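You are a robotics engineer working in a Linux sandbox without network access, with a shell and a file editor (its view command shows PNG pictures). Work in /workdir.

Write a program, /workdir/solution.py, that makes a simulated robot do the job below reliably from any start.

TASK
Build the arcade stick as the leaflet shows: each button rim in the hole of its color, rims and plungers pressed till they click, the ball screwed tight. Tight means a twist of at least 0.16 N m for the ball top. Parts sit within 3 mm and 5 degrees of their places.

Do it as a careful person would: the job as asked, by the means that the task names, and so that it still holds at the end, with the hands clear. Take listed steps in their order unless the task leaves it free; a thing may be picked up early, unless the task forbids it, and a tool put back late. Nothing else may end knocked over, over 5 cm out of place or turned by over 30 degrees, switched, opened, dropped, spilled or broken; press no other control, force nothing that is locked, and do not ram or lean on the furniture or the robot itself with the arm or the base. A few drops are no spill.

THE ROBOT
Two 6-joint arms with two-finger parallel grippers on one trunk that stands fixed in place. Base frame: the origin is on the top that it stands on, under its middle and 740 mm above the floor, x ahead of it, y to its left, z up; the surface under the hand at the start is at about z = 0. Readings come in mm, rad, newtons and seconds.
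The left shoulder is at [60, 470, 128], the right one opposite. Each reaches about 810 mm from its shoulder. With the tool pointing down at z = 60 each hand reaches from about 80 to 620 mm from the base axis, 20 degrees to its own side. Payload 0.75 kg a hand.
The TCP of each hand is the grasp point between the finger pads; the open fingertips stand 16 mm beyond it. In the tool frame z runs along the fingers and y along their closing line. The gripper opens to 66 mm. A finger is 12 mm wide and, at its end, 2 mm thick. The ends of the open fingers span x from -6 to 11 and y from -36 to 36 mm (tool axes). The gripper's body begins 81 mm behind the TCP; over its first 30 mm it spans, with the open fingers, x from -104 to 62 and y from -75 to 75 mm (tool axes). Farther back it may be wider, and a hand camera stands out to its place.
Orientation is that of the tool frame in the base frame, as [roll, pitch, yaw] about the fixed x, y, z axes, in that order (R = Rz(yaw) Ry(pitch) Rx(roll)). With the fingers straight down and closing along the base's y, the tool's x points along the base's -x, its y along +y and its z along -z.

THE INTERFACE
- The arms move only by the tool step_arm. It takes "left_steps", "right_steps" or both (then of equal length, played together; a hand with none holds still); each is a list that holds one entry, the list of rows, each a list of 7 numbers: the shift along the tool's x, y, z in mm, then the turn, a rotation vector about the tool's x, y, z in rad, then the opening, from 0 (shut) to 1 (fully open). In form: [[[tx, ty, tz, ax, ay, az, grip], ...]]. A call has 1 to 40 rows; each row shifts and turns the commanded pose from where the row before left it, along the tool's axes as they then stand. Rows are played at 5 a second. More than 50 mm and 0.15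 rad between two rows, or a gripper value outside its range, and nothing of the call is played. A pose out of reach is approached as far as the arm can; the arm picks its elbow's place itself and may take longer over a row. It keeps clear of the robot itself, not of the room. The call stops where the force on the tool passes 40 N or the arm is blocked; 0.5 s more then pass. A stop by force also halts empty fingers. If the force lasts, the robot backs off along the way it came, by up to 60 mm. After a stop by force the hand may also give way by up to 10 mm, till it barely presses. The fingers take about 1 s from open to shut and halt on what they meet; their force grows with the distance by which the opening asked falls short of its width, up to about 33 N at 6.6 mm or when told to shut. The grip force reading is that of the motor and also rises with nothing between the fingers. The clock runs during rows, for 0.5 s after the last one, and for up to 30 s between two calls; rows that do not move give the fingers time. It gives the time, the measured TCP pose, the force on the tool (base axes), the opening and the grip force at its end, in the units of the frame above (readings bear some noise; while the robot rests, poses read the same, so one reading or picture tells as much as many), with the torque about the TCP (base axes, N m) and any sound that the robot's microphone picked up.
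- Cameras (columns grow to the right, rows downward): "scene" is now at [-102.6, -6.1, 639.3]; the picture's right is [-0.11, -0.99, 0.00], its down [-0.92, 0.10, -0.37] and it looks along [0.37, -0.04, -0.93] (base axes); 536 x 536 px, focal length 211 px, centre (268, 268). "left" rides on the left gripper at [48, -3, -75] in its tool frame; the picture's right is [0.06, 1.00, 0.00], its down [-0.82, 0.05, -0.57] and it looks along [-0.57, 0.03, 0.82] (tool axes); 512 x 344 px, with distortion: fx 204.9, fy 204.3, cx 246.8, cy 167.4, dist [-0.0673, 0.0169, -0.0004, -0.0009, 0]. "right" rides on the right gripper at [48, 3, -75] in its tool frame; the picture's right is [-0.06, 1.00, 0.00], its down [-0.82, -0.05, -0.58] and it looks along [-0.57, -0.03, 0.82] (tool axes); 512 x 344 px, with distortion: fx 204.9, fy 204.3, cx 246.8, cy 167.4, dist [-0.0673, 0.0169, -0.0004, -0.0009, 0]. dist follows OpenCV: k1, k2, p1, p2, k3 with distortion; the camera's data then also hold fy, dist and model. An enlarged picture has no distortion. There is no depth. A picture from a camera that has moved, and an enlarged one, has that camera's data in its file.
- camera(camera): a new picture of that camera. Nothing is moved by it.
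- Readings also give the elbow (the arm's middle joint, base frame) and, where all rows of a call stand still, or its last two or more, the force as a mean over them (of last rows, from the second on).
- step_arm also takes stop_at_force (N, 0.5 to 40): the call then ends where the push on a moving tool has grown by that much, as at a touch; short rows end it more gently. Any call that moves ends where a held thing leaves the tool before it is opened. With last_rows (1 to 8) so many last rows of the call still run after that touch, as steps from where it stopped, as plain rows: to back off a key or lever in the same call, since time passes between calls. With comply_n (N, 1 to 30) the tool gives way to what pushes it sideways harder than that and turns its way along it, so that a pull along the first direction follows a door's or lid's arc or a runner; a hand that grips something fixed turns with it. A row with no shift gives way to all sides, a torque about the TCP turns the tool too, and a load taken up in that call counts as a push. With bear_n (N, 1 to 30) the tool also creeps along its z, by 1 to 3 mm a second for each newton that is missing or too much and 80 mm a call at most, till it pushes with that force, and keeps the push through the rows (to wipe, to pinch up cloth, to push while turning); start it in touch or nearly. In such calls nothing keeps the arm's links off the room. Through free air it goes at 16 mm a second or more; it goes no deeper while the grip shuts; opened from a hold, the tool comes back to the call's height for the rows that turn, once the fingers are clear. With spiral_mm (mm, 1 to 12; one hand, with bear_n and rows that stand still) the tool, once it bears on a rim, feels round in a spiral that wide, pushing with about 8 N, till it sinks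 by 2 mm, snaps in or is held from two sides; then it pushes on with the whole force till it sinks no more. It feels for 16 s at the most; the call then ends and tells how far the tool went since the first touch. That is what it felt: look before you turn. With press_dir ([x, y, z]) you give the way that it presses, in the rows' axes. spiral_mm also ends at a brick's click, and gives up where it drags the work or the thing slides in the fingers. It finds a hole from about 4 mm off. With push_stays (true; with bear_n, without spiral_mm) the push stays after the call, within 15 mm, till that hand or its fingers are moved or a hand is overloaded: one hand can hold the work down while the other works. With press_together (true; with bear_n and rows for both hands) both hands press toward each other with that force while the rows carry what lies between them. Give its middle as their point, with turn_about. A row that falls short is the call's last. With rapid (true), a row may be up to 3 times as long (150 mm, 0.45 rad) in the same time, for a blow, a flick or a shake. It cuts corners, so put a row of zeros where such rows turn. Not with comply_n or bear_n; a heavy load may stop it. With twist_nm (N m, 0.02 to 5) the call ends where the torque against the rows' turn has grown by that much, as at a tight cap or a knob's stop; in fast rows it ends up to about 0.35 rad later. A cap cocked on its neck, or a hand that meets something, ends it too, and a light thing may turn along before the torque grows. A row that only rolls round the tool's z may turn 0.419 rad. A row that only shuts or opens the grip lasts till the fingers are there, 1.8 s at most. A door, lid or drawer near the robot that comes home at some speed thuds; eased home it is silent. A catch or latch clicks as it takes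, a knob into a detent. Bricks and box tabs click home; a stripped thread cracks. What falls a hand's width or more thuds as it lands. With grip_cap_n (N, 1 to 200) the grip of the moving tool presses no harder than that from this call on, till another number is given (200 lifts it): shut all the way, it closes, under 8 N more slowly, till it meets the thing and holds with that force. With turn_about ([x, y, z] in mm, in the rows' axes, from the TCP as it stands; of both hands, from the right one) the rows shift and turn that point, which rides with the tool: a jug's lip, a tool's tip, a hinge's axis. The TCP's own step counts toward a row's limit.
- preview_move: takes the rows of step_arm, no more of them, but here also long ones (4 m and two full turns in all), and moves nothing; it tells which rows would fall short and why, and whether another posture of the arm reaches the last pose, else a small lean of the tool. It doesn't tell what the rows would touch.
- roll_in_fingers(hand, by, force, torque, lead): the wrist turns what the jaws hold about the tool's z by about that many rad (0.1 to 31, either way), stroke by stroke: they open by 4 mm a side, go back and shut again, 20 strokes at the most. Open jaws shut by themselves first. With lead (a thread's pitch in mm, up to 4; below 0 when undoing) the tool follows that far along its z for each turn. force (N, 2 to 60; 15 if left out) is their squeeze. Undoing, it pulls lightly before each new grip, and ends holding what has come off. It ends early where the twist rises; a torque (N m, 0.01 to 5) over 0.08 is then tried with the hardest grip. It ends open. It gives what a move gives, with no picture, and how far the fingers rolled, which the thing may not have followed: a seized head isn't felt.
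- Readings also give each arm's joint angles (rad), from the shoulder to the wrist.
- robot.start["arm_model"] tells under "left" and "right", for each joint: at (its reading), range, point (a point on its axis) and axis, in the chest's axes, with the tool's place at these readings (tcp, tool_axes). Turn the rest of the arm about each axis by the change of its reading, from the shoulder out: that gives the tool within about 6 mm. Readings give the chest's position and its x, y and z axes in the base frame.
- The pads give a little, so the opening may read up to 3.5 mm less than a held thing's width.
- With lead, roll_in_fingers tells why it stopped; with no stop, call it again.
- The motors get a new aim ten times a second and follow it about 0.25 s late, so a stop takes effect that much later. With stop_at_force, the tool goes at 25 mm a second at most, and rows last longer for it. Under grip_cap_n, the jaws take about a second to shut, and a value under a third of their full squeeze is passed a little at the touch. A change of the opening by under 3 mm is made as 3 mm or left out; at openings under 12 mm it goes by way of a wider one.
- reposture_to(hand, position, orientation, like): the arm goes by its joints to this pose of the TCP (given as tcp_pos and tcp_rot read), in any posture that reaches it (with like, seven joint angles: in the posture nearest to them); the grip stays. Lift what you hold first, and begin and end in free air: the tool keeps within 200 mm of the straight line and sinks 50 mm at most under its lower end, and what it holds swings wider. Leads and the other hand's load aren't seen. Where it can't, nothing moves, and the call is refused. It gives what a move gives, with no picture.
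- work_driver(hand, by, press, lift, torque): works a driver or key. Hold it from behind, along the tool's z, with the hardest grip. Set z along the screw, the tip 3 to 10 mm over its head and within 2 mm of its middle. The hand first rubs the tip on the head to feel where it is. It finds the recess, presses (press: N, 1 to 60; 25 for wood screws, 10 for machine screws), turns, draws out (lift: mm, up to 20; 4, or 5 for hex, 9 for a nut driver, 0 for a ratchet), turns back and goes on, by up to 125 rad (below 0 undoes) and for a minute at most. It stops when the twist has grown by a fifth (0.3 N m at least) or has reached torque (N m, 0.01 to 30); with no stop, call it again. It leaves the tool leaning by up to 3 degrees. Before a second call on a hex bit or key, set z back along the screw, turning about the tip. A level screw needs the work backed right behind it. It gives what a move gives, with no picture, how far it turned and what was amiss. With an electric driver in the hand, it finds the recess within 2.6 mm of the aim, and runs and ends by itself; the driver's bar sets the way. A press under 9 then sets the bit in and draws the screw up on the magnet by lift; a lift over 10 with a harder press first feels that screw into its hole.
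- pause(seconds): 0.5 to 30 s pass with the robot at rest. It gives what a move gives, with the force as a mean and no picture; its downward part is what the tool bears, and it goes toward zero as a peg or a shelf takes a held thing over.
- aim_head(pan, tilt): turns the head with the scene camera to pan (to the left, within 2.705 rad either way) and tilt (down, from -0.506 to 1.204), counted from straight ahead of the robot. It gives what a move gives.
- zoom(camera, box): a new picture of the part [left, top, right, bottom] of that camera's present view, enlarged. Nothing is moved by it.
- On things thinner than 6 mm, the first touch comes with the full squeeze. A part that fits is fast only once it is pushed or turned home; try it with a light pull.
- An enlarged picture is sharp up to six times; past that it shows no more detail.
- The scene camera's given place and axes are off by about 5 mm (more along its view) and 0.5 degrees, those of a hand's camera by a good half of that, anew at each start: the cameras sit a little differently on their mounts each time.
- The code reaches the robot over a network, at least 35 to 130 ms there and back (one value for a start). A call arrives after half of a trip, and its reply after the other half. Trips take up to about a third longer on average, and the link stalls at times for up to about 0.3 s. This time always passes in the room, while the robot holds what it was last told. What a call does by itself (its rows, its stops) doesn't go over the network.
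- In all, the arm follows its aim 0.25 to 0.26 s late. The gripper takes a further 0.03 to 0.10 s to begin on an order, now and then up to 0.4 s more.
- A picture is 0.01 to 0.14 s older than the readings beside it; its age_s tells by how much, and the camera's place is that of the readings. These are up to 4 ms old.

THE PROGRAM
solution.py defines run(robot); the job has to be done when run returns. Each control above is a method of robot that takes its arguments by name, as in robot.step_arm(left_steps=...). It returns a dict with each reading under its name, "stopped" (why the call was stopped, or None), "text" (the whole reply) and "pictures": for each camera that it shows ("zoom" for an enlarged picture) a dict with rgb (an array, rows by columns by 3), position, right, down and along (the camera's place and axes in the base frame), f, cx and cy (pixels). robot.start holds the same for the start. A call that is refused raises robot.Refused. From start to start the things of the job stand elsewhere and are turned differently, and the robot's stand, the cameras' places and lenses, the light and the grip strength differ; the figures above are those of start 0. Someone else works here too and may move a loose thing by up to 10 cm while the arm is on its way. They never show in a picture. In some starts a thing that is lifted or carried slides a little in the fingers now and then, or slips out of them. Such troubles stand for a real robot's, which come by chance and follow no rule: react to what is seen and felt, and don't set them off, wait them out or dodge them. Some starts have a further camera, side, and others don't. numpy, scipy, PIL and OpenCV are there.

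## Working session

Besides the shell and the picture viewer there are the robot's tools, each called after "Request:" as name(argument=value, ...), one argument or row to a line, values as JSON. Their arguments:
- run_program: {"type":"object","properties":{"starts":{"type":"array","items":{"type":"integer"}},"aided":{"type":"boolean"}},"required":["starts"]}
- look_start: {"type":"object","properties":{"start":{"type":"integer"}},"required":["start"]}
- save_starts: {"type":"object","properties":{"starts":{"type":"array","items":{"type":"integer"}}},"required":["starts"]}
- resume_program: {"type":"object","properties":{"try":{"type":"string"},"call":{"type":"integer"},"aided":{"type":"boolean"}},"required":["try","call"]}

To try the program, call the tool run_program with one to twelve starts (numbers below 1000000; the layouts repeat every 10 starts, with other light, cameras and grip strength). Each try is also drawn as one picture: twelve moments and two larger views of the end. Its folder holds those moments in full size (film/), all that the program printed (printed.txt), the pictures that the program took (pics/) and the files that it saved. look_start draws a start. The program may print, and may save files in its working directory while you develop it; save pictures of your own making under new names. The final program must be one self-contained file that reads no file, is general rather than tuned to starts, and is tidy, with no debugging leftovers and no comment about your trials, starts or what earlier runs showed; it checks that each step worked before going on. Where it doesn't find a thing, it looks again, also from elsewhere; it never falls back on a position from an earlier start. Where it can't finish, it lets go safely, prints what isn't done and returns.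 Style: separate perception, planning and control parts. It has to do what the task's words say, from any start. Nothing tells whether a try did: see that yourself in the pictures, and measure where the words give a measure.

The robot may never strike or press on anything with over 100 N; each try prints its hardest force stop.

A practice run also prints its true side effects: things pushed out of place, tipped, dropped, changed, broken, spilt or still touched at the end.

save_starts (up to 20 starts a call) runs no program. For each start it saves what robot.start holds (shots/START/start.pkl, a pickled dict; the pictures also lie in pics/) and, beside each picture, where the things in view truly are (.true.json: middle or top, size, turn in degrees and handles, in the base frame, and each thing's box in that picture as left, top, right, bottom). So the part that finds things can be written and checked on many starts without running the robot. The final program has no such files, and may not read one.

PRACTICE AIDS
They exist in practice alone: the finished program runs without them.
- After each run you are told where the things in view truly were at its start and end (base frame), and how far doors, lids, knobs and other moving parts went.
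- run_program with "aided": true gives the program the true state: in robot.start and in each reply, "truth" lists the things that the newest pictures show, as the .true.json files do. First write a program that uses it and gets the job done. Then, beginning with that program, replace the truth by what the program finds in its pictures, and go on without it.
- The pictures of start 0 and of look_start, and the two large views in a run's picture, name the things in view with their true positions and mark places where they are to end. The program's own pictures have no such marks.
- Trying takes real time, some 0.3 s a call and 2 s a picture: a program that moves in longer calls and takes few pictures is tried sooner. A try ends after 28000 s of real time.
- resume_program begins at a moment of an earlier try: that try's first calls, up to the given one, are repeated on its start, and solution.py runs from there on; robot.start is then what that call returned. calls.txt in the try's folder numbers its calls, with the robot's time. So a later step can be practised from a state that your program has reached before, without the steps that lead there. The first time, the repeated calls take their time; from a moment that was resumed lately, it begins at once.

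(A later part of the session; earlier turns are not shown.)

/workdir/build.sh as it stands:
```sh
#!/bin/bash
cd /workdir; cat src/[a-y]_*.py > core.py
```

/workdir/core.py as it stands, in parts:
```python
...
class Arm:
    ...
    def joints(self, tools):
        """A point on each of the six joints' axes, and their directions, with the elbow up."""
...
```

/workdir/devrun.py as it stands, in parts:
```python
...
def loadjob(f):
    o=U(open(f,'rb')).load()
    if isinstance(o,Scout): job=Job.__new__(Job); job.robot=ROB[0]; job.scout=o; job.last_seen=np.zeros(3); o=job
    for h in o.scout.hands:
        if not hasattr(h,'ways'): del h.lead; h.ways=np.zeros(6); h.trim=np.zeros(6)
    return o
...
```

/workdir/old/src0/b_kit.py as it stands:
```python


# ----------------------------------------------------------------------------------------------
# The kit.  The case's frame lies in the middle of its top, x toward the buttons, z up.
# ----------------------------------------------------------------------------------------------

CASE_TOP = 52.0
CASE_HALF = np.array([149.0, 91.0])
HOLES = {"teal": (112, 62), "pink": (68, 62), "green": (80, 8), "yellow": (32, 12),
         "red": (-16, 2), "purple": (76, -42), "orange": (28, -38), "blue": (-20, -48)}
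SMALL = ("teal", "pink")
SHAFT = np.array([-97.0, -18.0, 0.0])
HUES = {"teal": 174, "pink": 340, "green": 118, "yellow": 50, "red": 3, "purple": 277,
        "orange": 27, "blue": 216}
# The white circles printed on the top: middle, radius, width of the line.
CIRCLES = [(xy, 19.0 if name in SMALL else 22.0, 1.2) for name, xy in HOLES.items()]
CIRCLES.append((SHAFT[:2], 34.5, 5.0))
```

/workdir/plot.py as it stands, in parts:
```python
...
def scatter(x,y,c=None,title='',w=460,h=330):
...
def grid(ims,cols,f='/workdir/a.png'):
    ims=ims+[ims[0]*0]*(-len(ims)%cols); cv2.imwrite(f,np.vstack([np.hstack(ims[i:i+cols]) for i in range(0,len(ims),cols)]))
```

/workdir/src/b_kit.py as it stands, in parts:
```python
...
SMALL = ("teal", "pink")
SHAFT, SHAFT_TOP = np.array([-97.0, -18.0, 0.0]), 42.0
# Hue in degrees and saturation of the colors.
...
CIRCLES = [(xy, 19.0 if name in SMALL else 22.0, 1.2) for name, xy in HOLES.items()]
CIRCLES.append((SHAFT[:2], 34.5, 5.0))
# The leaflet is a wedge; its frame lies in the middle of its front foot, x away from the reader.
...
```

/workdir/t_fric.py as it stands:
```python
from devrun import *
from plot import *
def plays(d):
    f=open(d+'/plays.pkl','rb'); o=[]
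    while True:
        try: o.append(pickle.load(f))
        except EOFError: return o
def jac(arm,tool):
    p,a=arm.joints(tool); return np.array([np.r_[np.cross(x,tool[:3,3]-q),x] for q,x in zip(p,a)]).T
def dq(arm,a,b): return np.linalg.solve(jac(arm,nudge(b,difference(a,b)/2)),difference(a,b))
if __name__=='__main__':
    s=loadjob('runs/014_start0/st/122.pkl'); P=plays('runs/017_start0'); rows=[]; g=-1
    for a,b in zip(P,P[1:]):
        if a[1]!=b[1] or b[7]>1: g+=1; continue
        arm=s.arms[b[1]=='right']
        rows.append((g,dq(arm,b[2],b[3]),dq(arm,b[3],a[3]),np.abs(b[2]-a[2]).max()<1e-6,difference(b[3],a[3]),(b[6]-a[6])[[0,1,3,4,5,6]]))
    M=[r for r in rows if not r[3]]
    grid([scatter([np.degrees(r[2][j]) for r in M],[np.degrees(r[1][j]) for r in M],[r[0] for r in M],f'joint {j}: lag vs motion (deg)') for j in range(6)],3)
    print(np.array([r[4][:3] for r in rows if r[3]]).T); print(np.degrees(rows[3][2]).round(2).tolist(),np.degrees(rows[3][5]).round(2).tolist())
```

View /workdir/a.png

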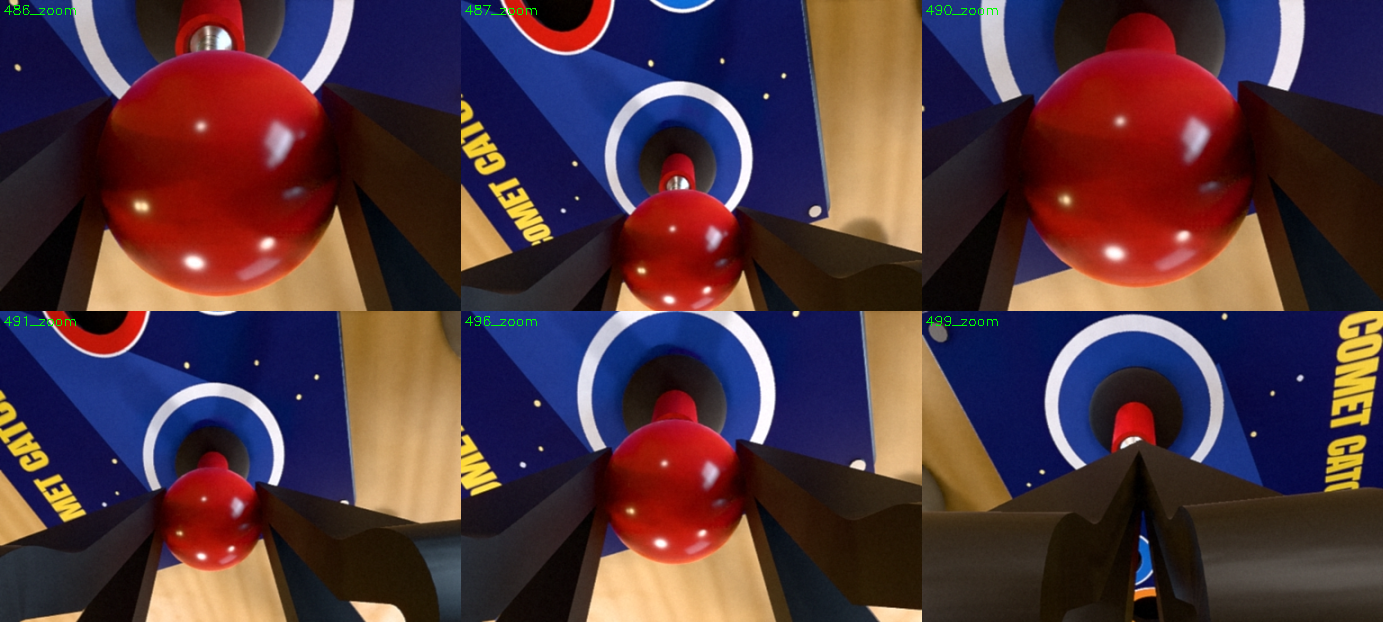

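View /workdir/runs/020_start0/film.png

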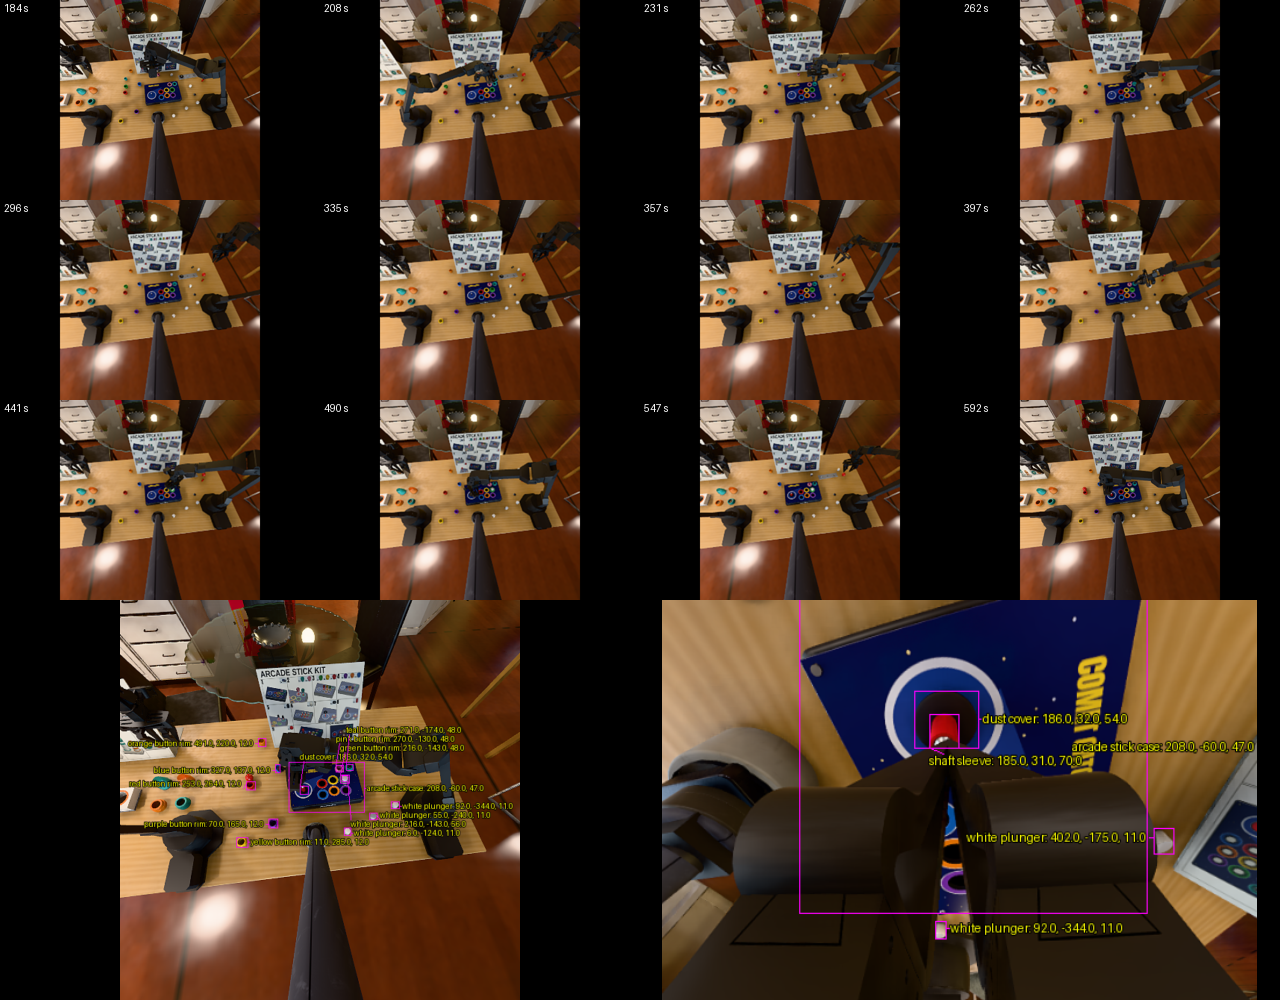

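```bash
cd /workdir && sed -i 's/np.array(\[-97.0, -18.0, 0.0\])/np.array([-96.0, -18.0, 0.0])/; s/SHAFT\[:2\], 34.5, 5.0/SHAFT[:2], 33.5, 5.0/' src/b_kit.py && ./build.sh && cat > t_fric3.py <<'E'
from t_fric import *
s=loadjob('runs/014_start0/st/122.pkl').scout
np.set_printoptions(precision=2)
def rows(d):
    P=plays(d); o=[]
    for a,b in zip(P,P[1:]):
        if a[1]!=b[1]: continue
        arm=s.arms[b[1]=='right']; reach=np.linalg.norm((arm.joints(b[3])[0][3]-arm.shoulder)[:2])
        o.append(dict(n=b[0],lag=np.degrees(dq(arm,b[2],b[3])),mv=np.degrees(dq(arm,b[3],a[3])),cmd=np.degrees(dq(arm,b[2],a[2])),reach=reach,rows=b[7],F=b[5],side=b[1],q=np.degrees(b[6]),held=b[8]))
    return o
if __name__=='__main__':
    for r in rows('runs/020_start0')[9:]+[r for r in rows('runs/019_start0') if 363<r['n']<384]: print(r['n'],r['rows'],round(r['reach']),'cmd',r['cmd'][:3],'mv',r['mv'][:3],'lag',r['lag'],'q',r['q'][[1,3]])
    M=[r for r in rows('runs/019_start0') if r['F'][2]<7 and np.abs(r['mv']).max()<8]
    grid([scatter([r['mv'][j] for r in M],[r['lag'][j] for r in M],[r['reach']//100 for r in M],f'joint {j}: lag vs motion (deg)') for j in range(6)],3)
E
python3 t_fric3.py
```

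```text
442 3 514 cmd [ 0.01 -2.74  3.64] mv [ 0.11 -0.26  2.13] lag [ 0.06 -3.02  0.58 -0.03 -0.58 -0.2 ] q [33.17 55.92]
445 4 523 cmd [-0.19  5.01 -1.37] mv [-0.05  2.38 -0.  ] lag [-0.08 -0.39 -0.79 -0.08 -0.01 -0.1 ] q [35.52 56.09]
446 2 522 cmd [0.01 0.04 2.03] mv [ 0.01 -0.05  1.71] lag [-0.08 -0.3  -0.47  0.34  0.28  0.05] q [35.52 57.81]
449 2 523 cmd [ 0.3   0.69 -1.66] mv [-0.   0.2 -0.4] lag [ 0.23  0.2  -1.72  0.06  0.91  0.02] q [35.7  57.41]
450 1 523 cmd [ 0.08  0.36 -0.  ] mv [ 0.05  0.06 -0.04] lag [ 0.26  0.5  -1.68 -0.07  0.56 -0.18] q [35.81 57.18]
451 1 525 cmd [ 0.05  0.29 -0.29] mv [-0.02  0.45 -0.84] lag [ 0.33  0.34 -1.13 -0.17  0.62  0.15] q [36.21 56.38]
452 1 526 cmd [0.06 0.02 0.23] mv [ 0.05  0.34 -0.59] lag [ 0.34  0.02 -0.31 -0.14 -0.03  0.21] q [36.5  55.98]
364 4 486 cmd [-0.99  0.23  2.67] mv [-0.78  0.25  2.5 ] lag [-0.15 -0.18 -0.04  0.41 -0.12 -0.12] q [27.1  71.51]
365 3 485 cmd [0.33 0.28 1.12] mv [-0.    0.03  1.39] lag [ 0.18  0.07 -0.31  0.46 -0.06 -0.2 ] q [27.22 72.82]
368 2 490 cmd [ 0.37  0.61 -1.17] mv [ 0.36  1.05 -0.9 ] lag [ 0.19 -0.37 -0.59  0.01  0.18 -0.1 ] q [28.19 72.02]
369 2 487 cmd [-0.06 -2.64  1.44] mv [-0.04 -0.52  0.81] lag [ 0.17 -2.49  0.04 -0.11 -0.36  0.03] q [27.62 72.82]
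370 2 487 cmd [ 0.06  2.72 -0.04] mv [0.05 0.05 0.72] lag [ 0.18  0.18 -0.72 -0.23  0.35  0.29] q [27.79 73.4 ]
371 2 490 cmd [-0.11  0.32 -0.72] mv [ 0.02  0.78 -0.63] lag [ 0.05 -0.29 -0.81 -0.03 -0.03  0.19] q [28.48 72.82]
372 2 487 cmd [-0.15 -2.6   1.52] mv [-0.03 -0.56  1.11] lag [-0.08 -2.33 -0.4   0.34  0.2  -0.21] q [28.02 73.91]
373 2 489 cmd [-0.06  2.79 -0.91] mv [-0.05  0.72 -0.43] lag [-0.09 -0.26 -0.88  0.23  0.36 -0.1 ] q [28.71 73.51]
374 2 488 cmd [ 0.13 -2.55  1.46] mv [-0.04 -0.21  0.63] lag [ 0.08 -2.6  -0.04 -0.01  0.07  0.02] q [28.42 74.2 ]
375 2 489 cmd [0.21 2.65 0.21] mv [0.04 0.48 0.13] lag [ 0.25 -0.43  0.04 -0.26 -0.08  0.32] q [28.88 74.31]
376 2 489 cmd [ 0.03 -1.99  0.62] mv [-0.04 -0.05  0.46] lag [ 0.32 -2.36  0.19 -0.29 -0.42  0.35] q [28.88 74.71]
377 2 488 cmd [0.05 1.34 0.33] mv [0.19 0.   0.54] lag [ 0.17 -1.03 -0.02 -0.16 -0.24  0.22] q [28.88 75.29]
378 2 488 cmd [-0.38  0.95  0.22] mv [-0.05  0.1   0.32] lag [-0.16 -0.19 -0.12  0.21 -0.25 -0.21] q [28.99 75.57]
379 1 489 cmd [-0.06  0.19  0.17] mv [-0.04  0.42  0.02] lag [-0.18 -0.41  0.03  0.27 -0.2  -0.37] q [29.28 75.69]
380 1 488 cmd [-0.01  0.1   0.43] mv [-0.07 -0.05  0.46] lag [-0.12 -0.26  0.    0.14 -0.16 -0.14] q [29.39 76.09]
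381 2 488 cmd [0.19 0.14 0.18] mv [-0.01  0.04  0.36] lag [ 0.08 -0.15 -0.18 -0.13  0.07  0.19] q [29.39 76.38]
382 2 488 cmd [0.23 0.21 0.1 ] mv [0.19 0.31 0.34] lag [ 0.12 -0.26 -0.42  0.01  0.21 -0.15] q [29.68 76.72]
383 2 489 cmd [-0.41  0.25  0.26] mv [-0.34  0.23  0.02] lag [ 0.05 -0.24 -0.18 -0.23  0.03  0.07] q [29.91 76.78]
```

View /workdir/a.png

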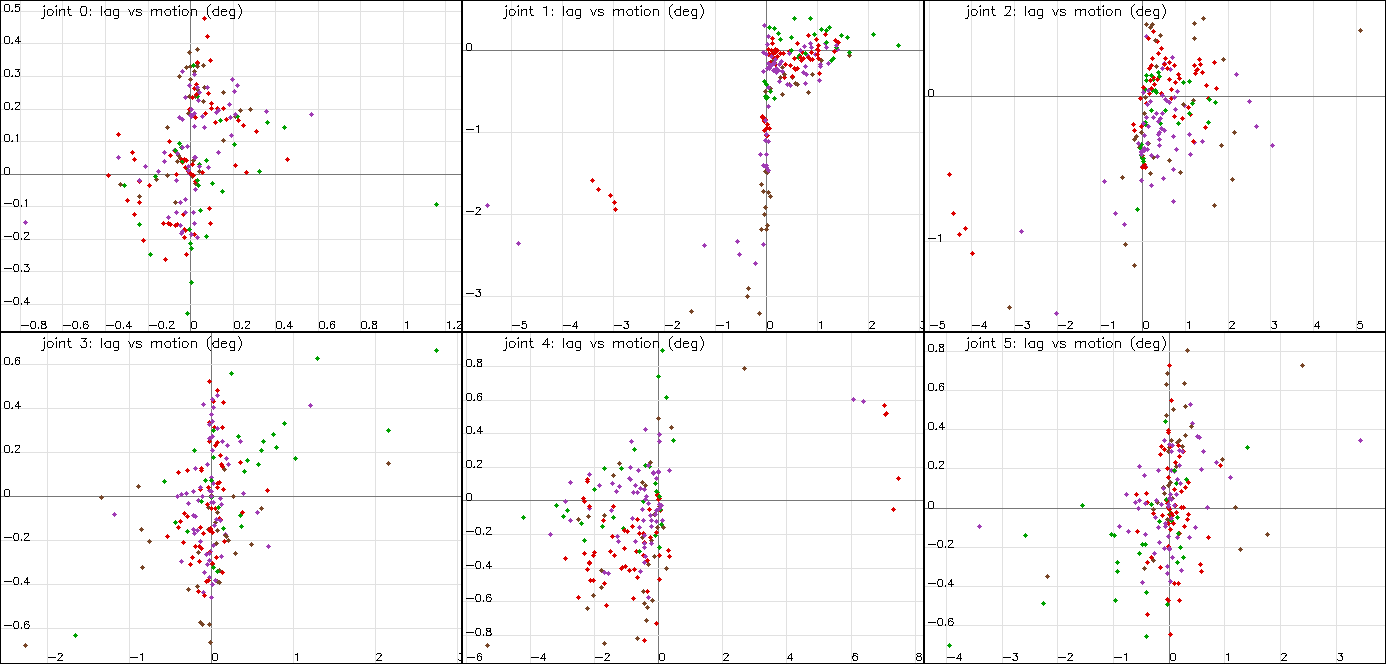

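```bash
cd /workdir && ls && wc -l src/*.py && cat src/a_head.py src/b_kit.py
```

```text
__pycache__
a.png
b.png
build.sh
c.png
cal.pkl
core.py
dev.py
devrun.py
ed.py
exp1.py
exp2.py
fit1.pkl
fit1.py
m0.png
m1.png
mk.py
montage.py
offl.py
old
pics
plot.py
runs
shots
solution.py
src
start0
t_arm.py
t_ball.py
t_cal.py
t_cal2.py
t_cal3.py
t_case.py
t_col.py
t_fing.py
t_fing2.py
t_fric.py
t_fric2.py
t_fric3.py
t_id.py
t_id2.py
t_id3.py
t_id4.py
t_lab.py
t_leaf.py
t_leaf2.py
t_multi.py
t_plan.py
t_ring.py
t_shape.py
t_sv.py
t_sv2.py
t_tri.py
t_tri2.py
tile.py
tri.pkl
truth.py
   76 src/a_head.py
  117 src/b_kit.py
  221 src/c_view.py
  137 src/d_outline.py
  146 src/e_find.py
  189 src/f_bench.py
  123 src/k_arm.py
   71 src/l_room.py
  166 src/m_plan.py
  156 src/p_hand.py
  118 src/q_scout.py
  151 src/r_job.py
 1671 total
"""Builds the arcade stick kit: rims, plungers, dust cover, sleeve and ball.

Lengths are in mm, angles in rad.  A pose is a 4 x 4 matrix.  The "world" is the base frame
as the case anchors it: each hand learns from its own pictures of the case how its true pose
differs from its readings.  The file has four parts: the kit, perception, planning, control.
"""
from contextlib import suppress
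from dataclasses import dataclass
from functools import lru_cache

import cv2
import numpy as np
from scipy.ndimage import grey_dilation, maximum_filter1d
from scipy.spatial.transform import Rotation

UP = np.array([0.0, 0.0, 1.0])


def unit(v):
    return np.asarray(v, float) / np.linalg.norm(v, axis=-1, keepdims=True)


def turn(vector):
    return cv2.Rodrigues(np.asarray(vector, float))[0]


def turn_vector(matrix):
    return Rotation.from_matrix(matrix).as_rotvec()


def turn_onto(axis, other):
    """The smallest turn that lays one unit vector on another."""
    normal = np.cross(axis, other)
    sine = np.linalg.norm(normal)
    return turn(normal * np.arctan2(sine, axis @ other) / max(sine, 1e-12))


def pose(position=(0, 0, 0), axes=np.eye(3)):
    result = np.eye(4)
    result[:3, :3], result[:3, 3] = axes, position
    return result


def inverse(frame):
    return pose(-frame[:3, :3].T @ frame[:3, 3], frame[:3, :3].T)


def apply(frame, points):
    return np.asarray(points, float) @ frame[:3, :3].T + frame[:3, 3]


def nudge(frame, change):
    """The pose shifted by change[:3] and turned about its own origin by change[3:]."""
    return pose(frame[:3, 3] + change[:3], turn(change[3:]) @ frame[:3, :3])


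def difference(frame, other):
    """The change that nudges the other pose onto this one."""
    return np.r_[frame[:3, 3] - other[:3, 3], turn_vector(frame[:3, :3] @ other[:3, :3].T)]


def wrap(angle):
    return (angle + np.pi) % (2 * np.pi) - np.pi


def heading(angle):
    return np.array([np.cos(angle), np.sin(angle), 0.0])


def azimuth(v):
    return float(np.arctan2(v[1], v[0]))


def read_tool(reply, side):
    axes = Rotation.from_euler("xyz", reply[side + "_tcp_rot"]).as_matrix()
    return pose(reply[side + "_tcp_pos"], axes)


def across(axis):
    """Two unit vectors at right angles to the axis and to each other; the first one is level."""
    first = unit(np.cross(UP, axis) if abs(axis[2]) < 0.999 else np.cross([0, 1, 0], axis))
    return first, np.cross(axis, first)


def along_axis(foot, axis=UP):
    """The pose of a round part from the middle of its foot and its axis."""
    return pose(foot, np.column_stack([*across(unit(axis)), unit(axis)]))


def circle(radius, height, count=48):
    angles = np.linspace(0, 2 * np.pi, count, endpoint=False)
    return np.stack([radius * np.cos(angles), radius * np.sin(angles), 0 * angles + height], -1)


# ----------------------------------------------------------------------------------------------
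# The kit.  The case's frame lies in the middle of its top, x toward the buttons, z up.
# ----------------------------------------------------------------------------------------------

CASE_TOP = 52.0
CASE_HALF = np.array([149.0, 91.0])
HOLES = {"teal": (112, 62), "pink": (68, 62), "green": (80, 8), "yellow": (32, 12),
         "red": (-16, 2), "purple": (76, -42), "orange": (28, -38), "blue": (-20, -48)}
SMALL = ("teal", "pink")
SHAFT, SHAFT_TOP = np.array([-96.0, -18.0, 0.0]), 42.0
# Hue in degrees and saturation of the colors.
TINTS = {"teal": (174, 0.75), "pink": (341, 0.42), "green": (117, 0.7), "yellow": (49, 0.87),
         "red": (2, 0.85), "purple": (277, 0.68), "orange": (26, 0.9), "blue": (216, 0.78),
         "white": (40, 0.05)}
# The white circles printed on the top: middle, radius, width of the line.
CIRCLES = [(xy, 19.0 if name in SMALL else 22.0, 1.2) for name, xy in HOLES.items()]
CIRCLES.append((SHAFT[:2], 33.5, 5.0))
# The leaflet is a wedge; its frame lies in the middle of its front foot, x away from the reader.
LEAFLET_HALF, LEAFLET_DEPTH, LEAFLET_TOP = 210.0, 220.0, np.array([132.0, 270.0])
UPWARD, OUTWARD, DOWNWARD = (0, 1), (1, 0), (0, -1)


@dataclass(eq=False)
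class Kind:
    """A sort of part.  All are round; their frame lies in the middle of the foot."""
    name: str
    color: str
    pieces: list             # convex pieces, each by the (radius, height) of its corners
    creases: list            # edges inside the silhouette: radius, height, the way they face
    hold: float              # the fingertips stay this far above the foot
    band: float = None       # the height of a grey band
    either_way: bool = False

    def __post_init__(self):
        corners = [corner for piece in self.pieces for corner in piece]
        self.radius, self.height = np.max(corners, axis=0)
        self.points = np.concatenate([circle(r, h, 24) for r, h in corners])
        self.middle = UP * self.height / 2


def rim_kind(color):
    r = 14.5 if color in SMALL else 17.5
    flange, body = [(r, 16), (r, 23), (r - 1, 24)], [(r - 5.1, 0), (r - 3.1, 2.7), (r - 3.1, 16)]
    creases = [(r - 1, 24, UPWARD), (r - 4, 24, UPWARD), (r - 5.1, 0, DOWNWARD)]
    return Kind(color + " rim", color, [flange, body], creases, hold=17.0)


def plunger_kind(color, r):
    body = [(r - 1.1, 0), (r, 2), (r, 20), (r - 1.3, 22)]
    creases = [(r, 2.2, OUTWARD), (r, 5.8, OUTWARD)]
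    return Kind(color + " plunger", color, [body], creases, hold=12.0, band=4.0)


RIMS = {color: rim_kind(color) for color in HOLES}
BLACK, WHITE = plunger_kind("black", 8.8), plunger_kind("white", 11.95)
COVER = Kind("dust cover", "black", [[(18.9, 0), (18.9, 3)]], [], hold=-1.2, either_way=True)
SLEEVE = Kind("sleeve", "red", [[(7.45, 0), (7.45, 28)]], [(5.9, 28, UPWARD), (5.9, 0, DOWNWARD)],
              hold=13.0, either_way=True)
BALL_CENTRE = 15.1
BALL = Kind("ball", "red", [[(17.3 * np.sin(a), BALL_CENTRE - 17.3 * np.cos(a))
                             for a in np.linspace(0.51, np.pi, 21)]], [], hold=6.0)
KINDS = [*RIMS.values(), BLACK, WHITE, COVER, SLEEVE, BALL]


@dataclass(eq=False)
class Step:
    """A step of the leaflet: a kind of part, and where in the case's frame its foot is to end."""
    kind: Kind
    where: str
    seat: np.ndarray
    entry: float             # this far above its seat, the foot meets what takes it
    drop: float              # the fingers bring it down to this far above its seat

    def __str__(self):
        return f"{self.kind.name} {self.where}"


STEPS = [Step(RIMS[color], "in its hole", np.r_[xy, -16.0], 16, 2.5) for color, xy in HOLES.items()]
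STEPS += [Step(BLACK if color in SMALL else WHITE, f"in the {color} rim", np.r_[xy, -7.0], 15, 5.5)
          for color, xy in HOLES.items()]
STEPS += [Step(kind, "on the shaft", SHAFT + UP * height, SHAFT_TOP - height, drop)
          for kind, height, drop in ((COVER, 0.0, 3), (SLEEVE, 3.0, 2), (BALL, 31.0, 8))]


@dataclass(eq=False)
class Part:
    kind: Kind
    frame: np.ndarray

    @property
    def points(self):
        return apply(self.frame, self.kind.points)

    @property
    def middle(self):
        return apply(self.frame, self.kind.middle)

    def flipped(self):
        return Part(self.kind, self.frame @ pose(2 * self.kind.middle, np.diag([1.0, -1, -1])))
```

```bash
cd /workdir && cat src/k_arm.py src/p_hand.py
```

```text
# ----------------------------------------------------------------------------------------------
# Planning
# ----------------------------------------------------------------------------------------------

def facing(yaw, lean=0.0):
    """Tool axes: fingers down, the camera looking toward yaw; lean tips the fingers that way."""
    return turn(UP * yaw) @ turn([0, -lean, 0]) @ np.diag([-1.0, 1, -1])


def tools_at(point, local, yaws, leans):
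    """For all these yaws and leans, the poses that put a point of the tool's frame on a point."""
    turned = [facing(yaw, lean) for lean in leans for yaw in yaws]
    return np.array([pose(point - axes @ local, axes) for axes in turned])


def raised(tools, height):
    return pose(UP * height) @ tools


def angle_about(axis, first, second):
    return np.arctan2(np.sum(np.cross(first, second) * axis, -1), np.sum(first * second, -1))


class Arm:
    """An arm's geometry, and how its true pose differs from its readings.

    The errors are six joint offsets, the camera's shift and turn, the base's shift and tilt."""

    SPREAD = np.r_[[0.03] * 3, [0.06] * 3, [3.5] * 3, [0.006] * 3, 15, 15, 1, [0.005] * 2]

    def __init__(self, start, side):
        model = start["arm_model"][side]
        joints = np.array([*(model["point"][k] for k in (1, 3, 5)), model["tcp"]])
        self.links = np.linalg.norm(np.diff(joints, axis=0), axis=1)
        self.shoulder = joints[0] + start["chest position"]
        self.mount = inverse(read_tool(start, side)) @ View(start["pictures"][side]).camera
        self.errors = np.zeros(len(self.SPREAD))

    @property
    def base(self):
        return nudge(pose(self.shoulder), np.r_[self.errors[12:], 0]) @ pose(-self.shoulder)

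    @property
    def foot(self):
        return apply(self.base, self.shoulder) * [1, 1, 0]

    def joints(self, tools):
        """A point on each of the six joints' axes, and their directions, with the elbow up."""
        upper, fore, hand = self.links
        along = tools[..., :3, 2]
        wrist = tools[..., :3, 3] - hand * along
        span = wrist - self.shoulder
        stretch = np.linalg.norm(span, axis=-1, keepdims=True)
        out = unit(span * [1, 1, 0])
        rise = np.arcsin(span[..., 2:] / stretch) + np.arccos(
            np.clip((upper ** 2 + stretch ** 2 - fore ** 2) / (2 * upper * stretch), -1, 1))
        elbow = self.shoulder + upper * (np.cos(rise) * out + np.sin(rise) * UP)
        normal, forearm = np.cross(UP, out), unit(wrist - elbow)
        return ([self.shoulder, self.shoulder, elbow, wrist, wrist, wrist],
                [UP, normal, normal, forearm, unit(np.cross(forearm, along)), along])

    def bends(self, tools):
        """Stretch, forearm roll, wrist pitch and wrist roll at these true poses."""
        tools = inverse(self.base) @ tools
        pivots, (_, normal, _, forearm, hinge, along) = self.joints(tools)
        return (np.linalg.norm(pivots[3] - self.shoulder, axis=-1),
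                angle_about(forearm, normal, hinge), angle_about(hinge, forearm, along),
                angle_about(along, hinge, tools[..., :3, 1]))

    def usage(self, tools):
        """How near these poses bring a joint to its end: 0 when far from it, 1 when just short."""
        stretch, twist, pitch, roll = self.bends(tools)
        return np.max([0 * roll, (stretch - 500) / 88, (240 - stretch) / 75, (0.65 - pitch) / 0.37,
                       (pitch - 1.75) / 0.3, (abs(twist) - 0.7) / 1.2, (abs(roll) - 2.45) / 0.4],
                      axis=0)

    def strain(self, tools):
        used = self.usage(tools)
        return np.where(used < 1, 3 * used ** 2, BARRED)

    def offset(self, tool, offsets):
        for pivot, axis, angle in reversed(list(zip(*self.joints(tool), offsets))):
            spin = turn(axis * angle)
            tool = pose(pivot - spin @ pivot, spin) @ tool
        return tool

    def joint_motion(self, first, last):
        """How far each joint turns between two poses that lie close together."""
        change = difference(last, first)
        midway = nudge(first, change / 2)
        slopes = [np.r_[np.cross(axis, midway[:3, 3] - pivot), axis]
                  for pivot, axis in zip(*self.joints(midway))]
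        return np.linalg.lstsq(np.transpose(slopes), change, rcond=1e-5)[0]

    def lags(self, reading, ways):
        """How far the soft joints stay behind their aims, when they move these ways (-1 to 1)."""
        reach = np.linalg.norm((self.joints(reading)[0][3] - self.shoulder)[:2])
        sag = np.array([0, 0.58 - reach / 245, -0.42, 0, 0, 0])
        friction = np.array([0.17, 0.05 + reach / 400, 0.42, 0.15, 0.22, 0.15])
        return np.radians(sag + ways * friction)

    def true(self, reading):
        return self.base @ self.offset(reading, self.errors[:6])

    def reading_for(self, tool):
        return self.offset(inverse(self.base) @ tool, -self.errors[:6])

    def camera(self, tool):
        return tool @ pose(self.errors[6:9], turn(self.errors[9:12])) @ self.mount

    def calibrate(self, case, sightings):
        """Fits the errors to sightings of the case's circles; gives each one's typical miss."""
        def misses(errors):
            self.errors = errors
            return [circle_misses(inverse(case) @ self.camera(self.true(reading)), rays, owners)
                    for reading, rays, owners in sightings]

        for soft in (20.0, 2.0, 0.3):
            self.errors = robust_fit(lambda errors: np.concatenate(misses(errors)), self.errors,
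                                     self.SPREAD, soft, 1.8)
        return [float(np.median(np.abs(each))) for each in misses(self.errors)]


# ----------------------------------------------------------------------------------------------
# Control
# ----------------------------------------------------------------------------------------------

class Trouble(Exception):
    """A step did not work."""


class Hand:
    """Moves one arm to true poses, and takes pictures with its camera."""

    SPAN = 66.0

    def __init__(self, robot, side):
        self.robot, self.side = robot, side
        self.arm = Arm(robot.start, side)
        self.lens = View(robot.start["pictures"][side])
        self.hide_fingers(self.lens, read_tool(robot.start, side), self.SPAN)
        self.gap, self.snaps = self.SPAN, 0
        self.note(robot.start)
        self.command, self.adrift = self.reading, True
        self.ways = np.zeros(6)   # the way in which each joint is being led
        self.trim = np.zeros(6)   # by how much more each joint lags than the arm's model tells
        self.held = None          # the part in the fingers, in the tool's frame

    def note(self, reply):
        self.reply = reply
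        self.reading = read_tool(reply, self.side)
        self.width = reply[self.side + "_gripper_width"]
        self.force = np.array(reply[self.side + "_ft_force"], float)
        self.snaps += "snap" in reply["text"].partition("heard")[2]

    @property
    def tool(self):
        return self.arm.true(self.reading)

    @property
    def load(self):
        return Part(self.held.kind, self.tool @ self.held.frame)

    def carrying(self, goal, near):
        """The pose, near the given one, that brings the held part to the goal."""
        axes = turn_onto(near[:3, :3] @ self.held.frame[:3, 2], goal.frame[:3, 2]) @ near[:3, :3]
        return pose(goal.frame[:3, 3] - axes @ self.held.frame[:3, 3], axes)

    def play(self, aims, **options):
        """Leads the command through these poses; tells if it got to the end."""
        for at in range(0, len(aims), 40):
            rows = []
            for aim in aims[at:at + 40]:
                step, self.command = inverse(self.command) @ aim, aim
                rows.append([*step[:3, 3].tolist(), *turn_vector(step[:3, :3]).tolist(),
                             self.gap / self.SPAN])
            self.note(self.robot.step_arm(**{self.side + "_steps": [rows]}, **options))
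            if self.reply["stopped"] or "short by" in self.reply["text"]:
                self.lose_track()
                return False
        return True

    def lose_track(self):
        self.command, self.adrift, self.trim = self.reading, True, np.zeros(6)

    def anchor(self):
        """In free air: makes the robot's commanded pose and the one kept here the same again."""
        if self.adrift:
            angles = Rotation.from_matrix(self.command[:3, :3]).as_euler("xyz")
            with suppress(self.robot.Refused):
                self.note(self.robot.reposture_to(
                    hand=self.side, position=self.command[:3, 3].tolist(),
                    orientation=angles.tolist(), like=list(self.reply[self.side + "_joint angles"])))
                self.adrift = False

    def command_for(self, reading):
        return self.arm.offset(reading, self.arm.lags(reading, self.ways) + self.trim)

    def lead(self, tools, steady=False):
        """Leads the joints through these poses, each by as much as it will lag.

        Joints that turn back first take up their slack; if steady, none counts as turning back."""
        last, aims = self.reading, [self.command]
        for k, tool in enumerate(tools):
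            reading, before = self.arm.reading_for(tool), self.ways
            if not steady:
                self.ways = np.clip(before + self.arm.joint_motion(last, reading) / 0.001, -1, 1)
            slack = k == 0 and np.abs(self.ways - before)[:3].max() > 0.5
            for each in [last] * int(slack) + [reading]:
                aims += glide(aims[-1], self.command_for(each), 45)
            last = reading
        return self.play(aims[1:])

    def follow(self, tools):
        self.trim = np.zeros(6)
        return self.lead(tools)

    def creep(self, goal, touching=False):
        """One short move.  What the arm falls short by goes into the trim for the next one."""
        if not self.lead(glide(self.tool, goal, 7), touching):
            return False
        gains = np.array([0.3, 0.3, 1, 0.2, 0.2, 0.2]) if touching else 0.6
        short = gains * difference(self.arm.reading_for(goal), self.reading)
        self.trim = self.trim + self.arm.joint_motion(self.reading, nudge(self.reading, short))
        return True

    def approach(self, goal, heights):
        """Comes down to the goal in stages, each of which makes the next one more exact."""
        for height in heights:
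            if not self.creep(raised(goal, height)):
                raise Trouble("the hand was stopped on its way down")

    def sink(self, goal, give, stride=2.5):
        """Goes down in small steps: to the goal, till something snaps, till the force is at its
        limit, or till the command lies by `give` beyond what holds the hand up.  Gives the rest."""
        beyond, snaps = 0.0, self.snaps
        for _ in range(45):
            rest = self.tool[2, 3] - goal[2, 3]
            if rest < 0.7 or self.snaps > snaps or beyond > give:
                break
            aim = raised(goal, max(rest - stride, 0))
            if not self.creep(aim, touching=beyond > 2):
                break
            beyond = max(beyond + self.tool[2, 3] - aim[2, 3] - 0.3, 0)
        return self.tool[2, 3] - goal[2, 3]

    def relax(self):
        """Takes the push off what the hand touches, and lets the joints' friction hold it."""
        self.ways, self.trim = np.zeros(6), np.zeros(6)
        self.play(glide(self.command, self.command_for(self.reading), 20))

    def rise(self, height):
        return self.follow(glide(self.tool, raised(self.tool, height), 10))

    def set_gap(self, gap):
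        self.relax()
        self.gap = float(np.clip(gap, 0, self.SPAN))
        self.play([self.command])

    @staticmethod
    def hide_fingers(view, tool, gap):
        points = finger_points(gap)
        for finger in (points[points[:, 1] > 0], points[points[:, 1] < 0]):
            view.hidden |= view.mask(view.silhouette(apply(tool, finger)), view.focal[0] / 80)

    def look(self, points=None):
        """An enlarged picture that takes in these points, or the whole view."""
        self.lens.camera = self.arm.camera(self.tool)
        reply = self.robot.zoom(camera=self.side, box=box_around(self.lens, points))
        view = View(reply["pictures"]["zoom"])
        view.reading = view.camera @ inverse(self.arm.mount)
        view.camera = self.arm.camera(self.arm.true(view.reading))
        self.hide_fingers(view, self.arm.true(view.reading), max(self.width, 0.1))
        return view

    def look_at(self, point, radius):
        return self.look(point + radius * np.vstack([np.eye(3), -np.eye(3)]))
```

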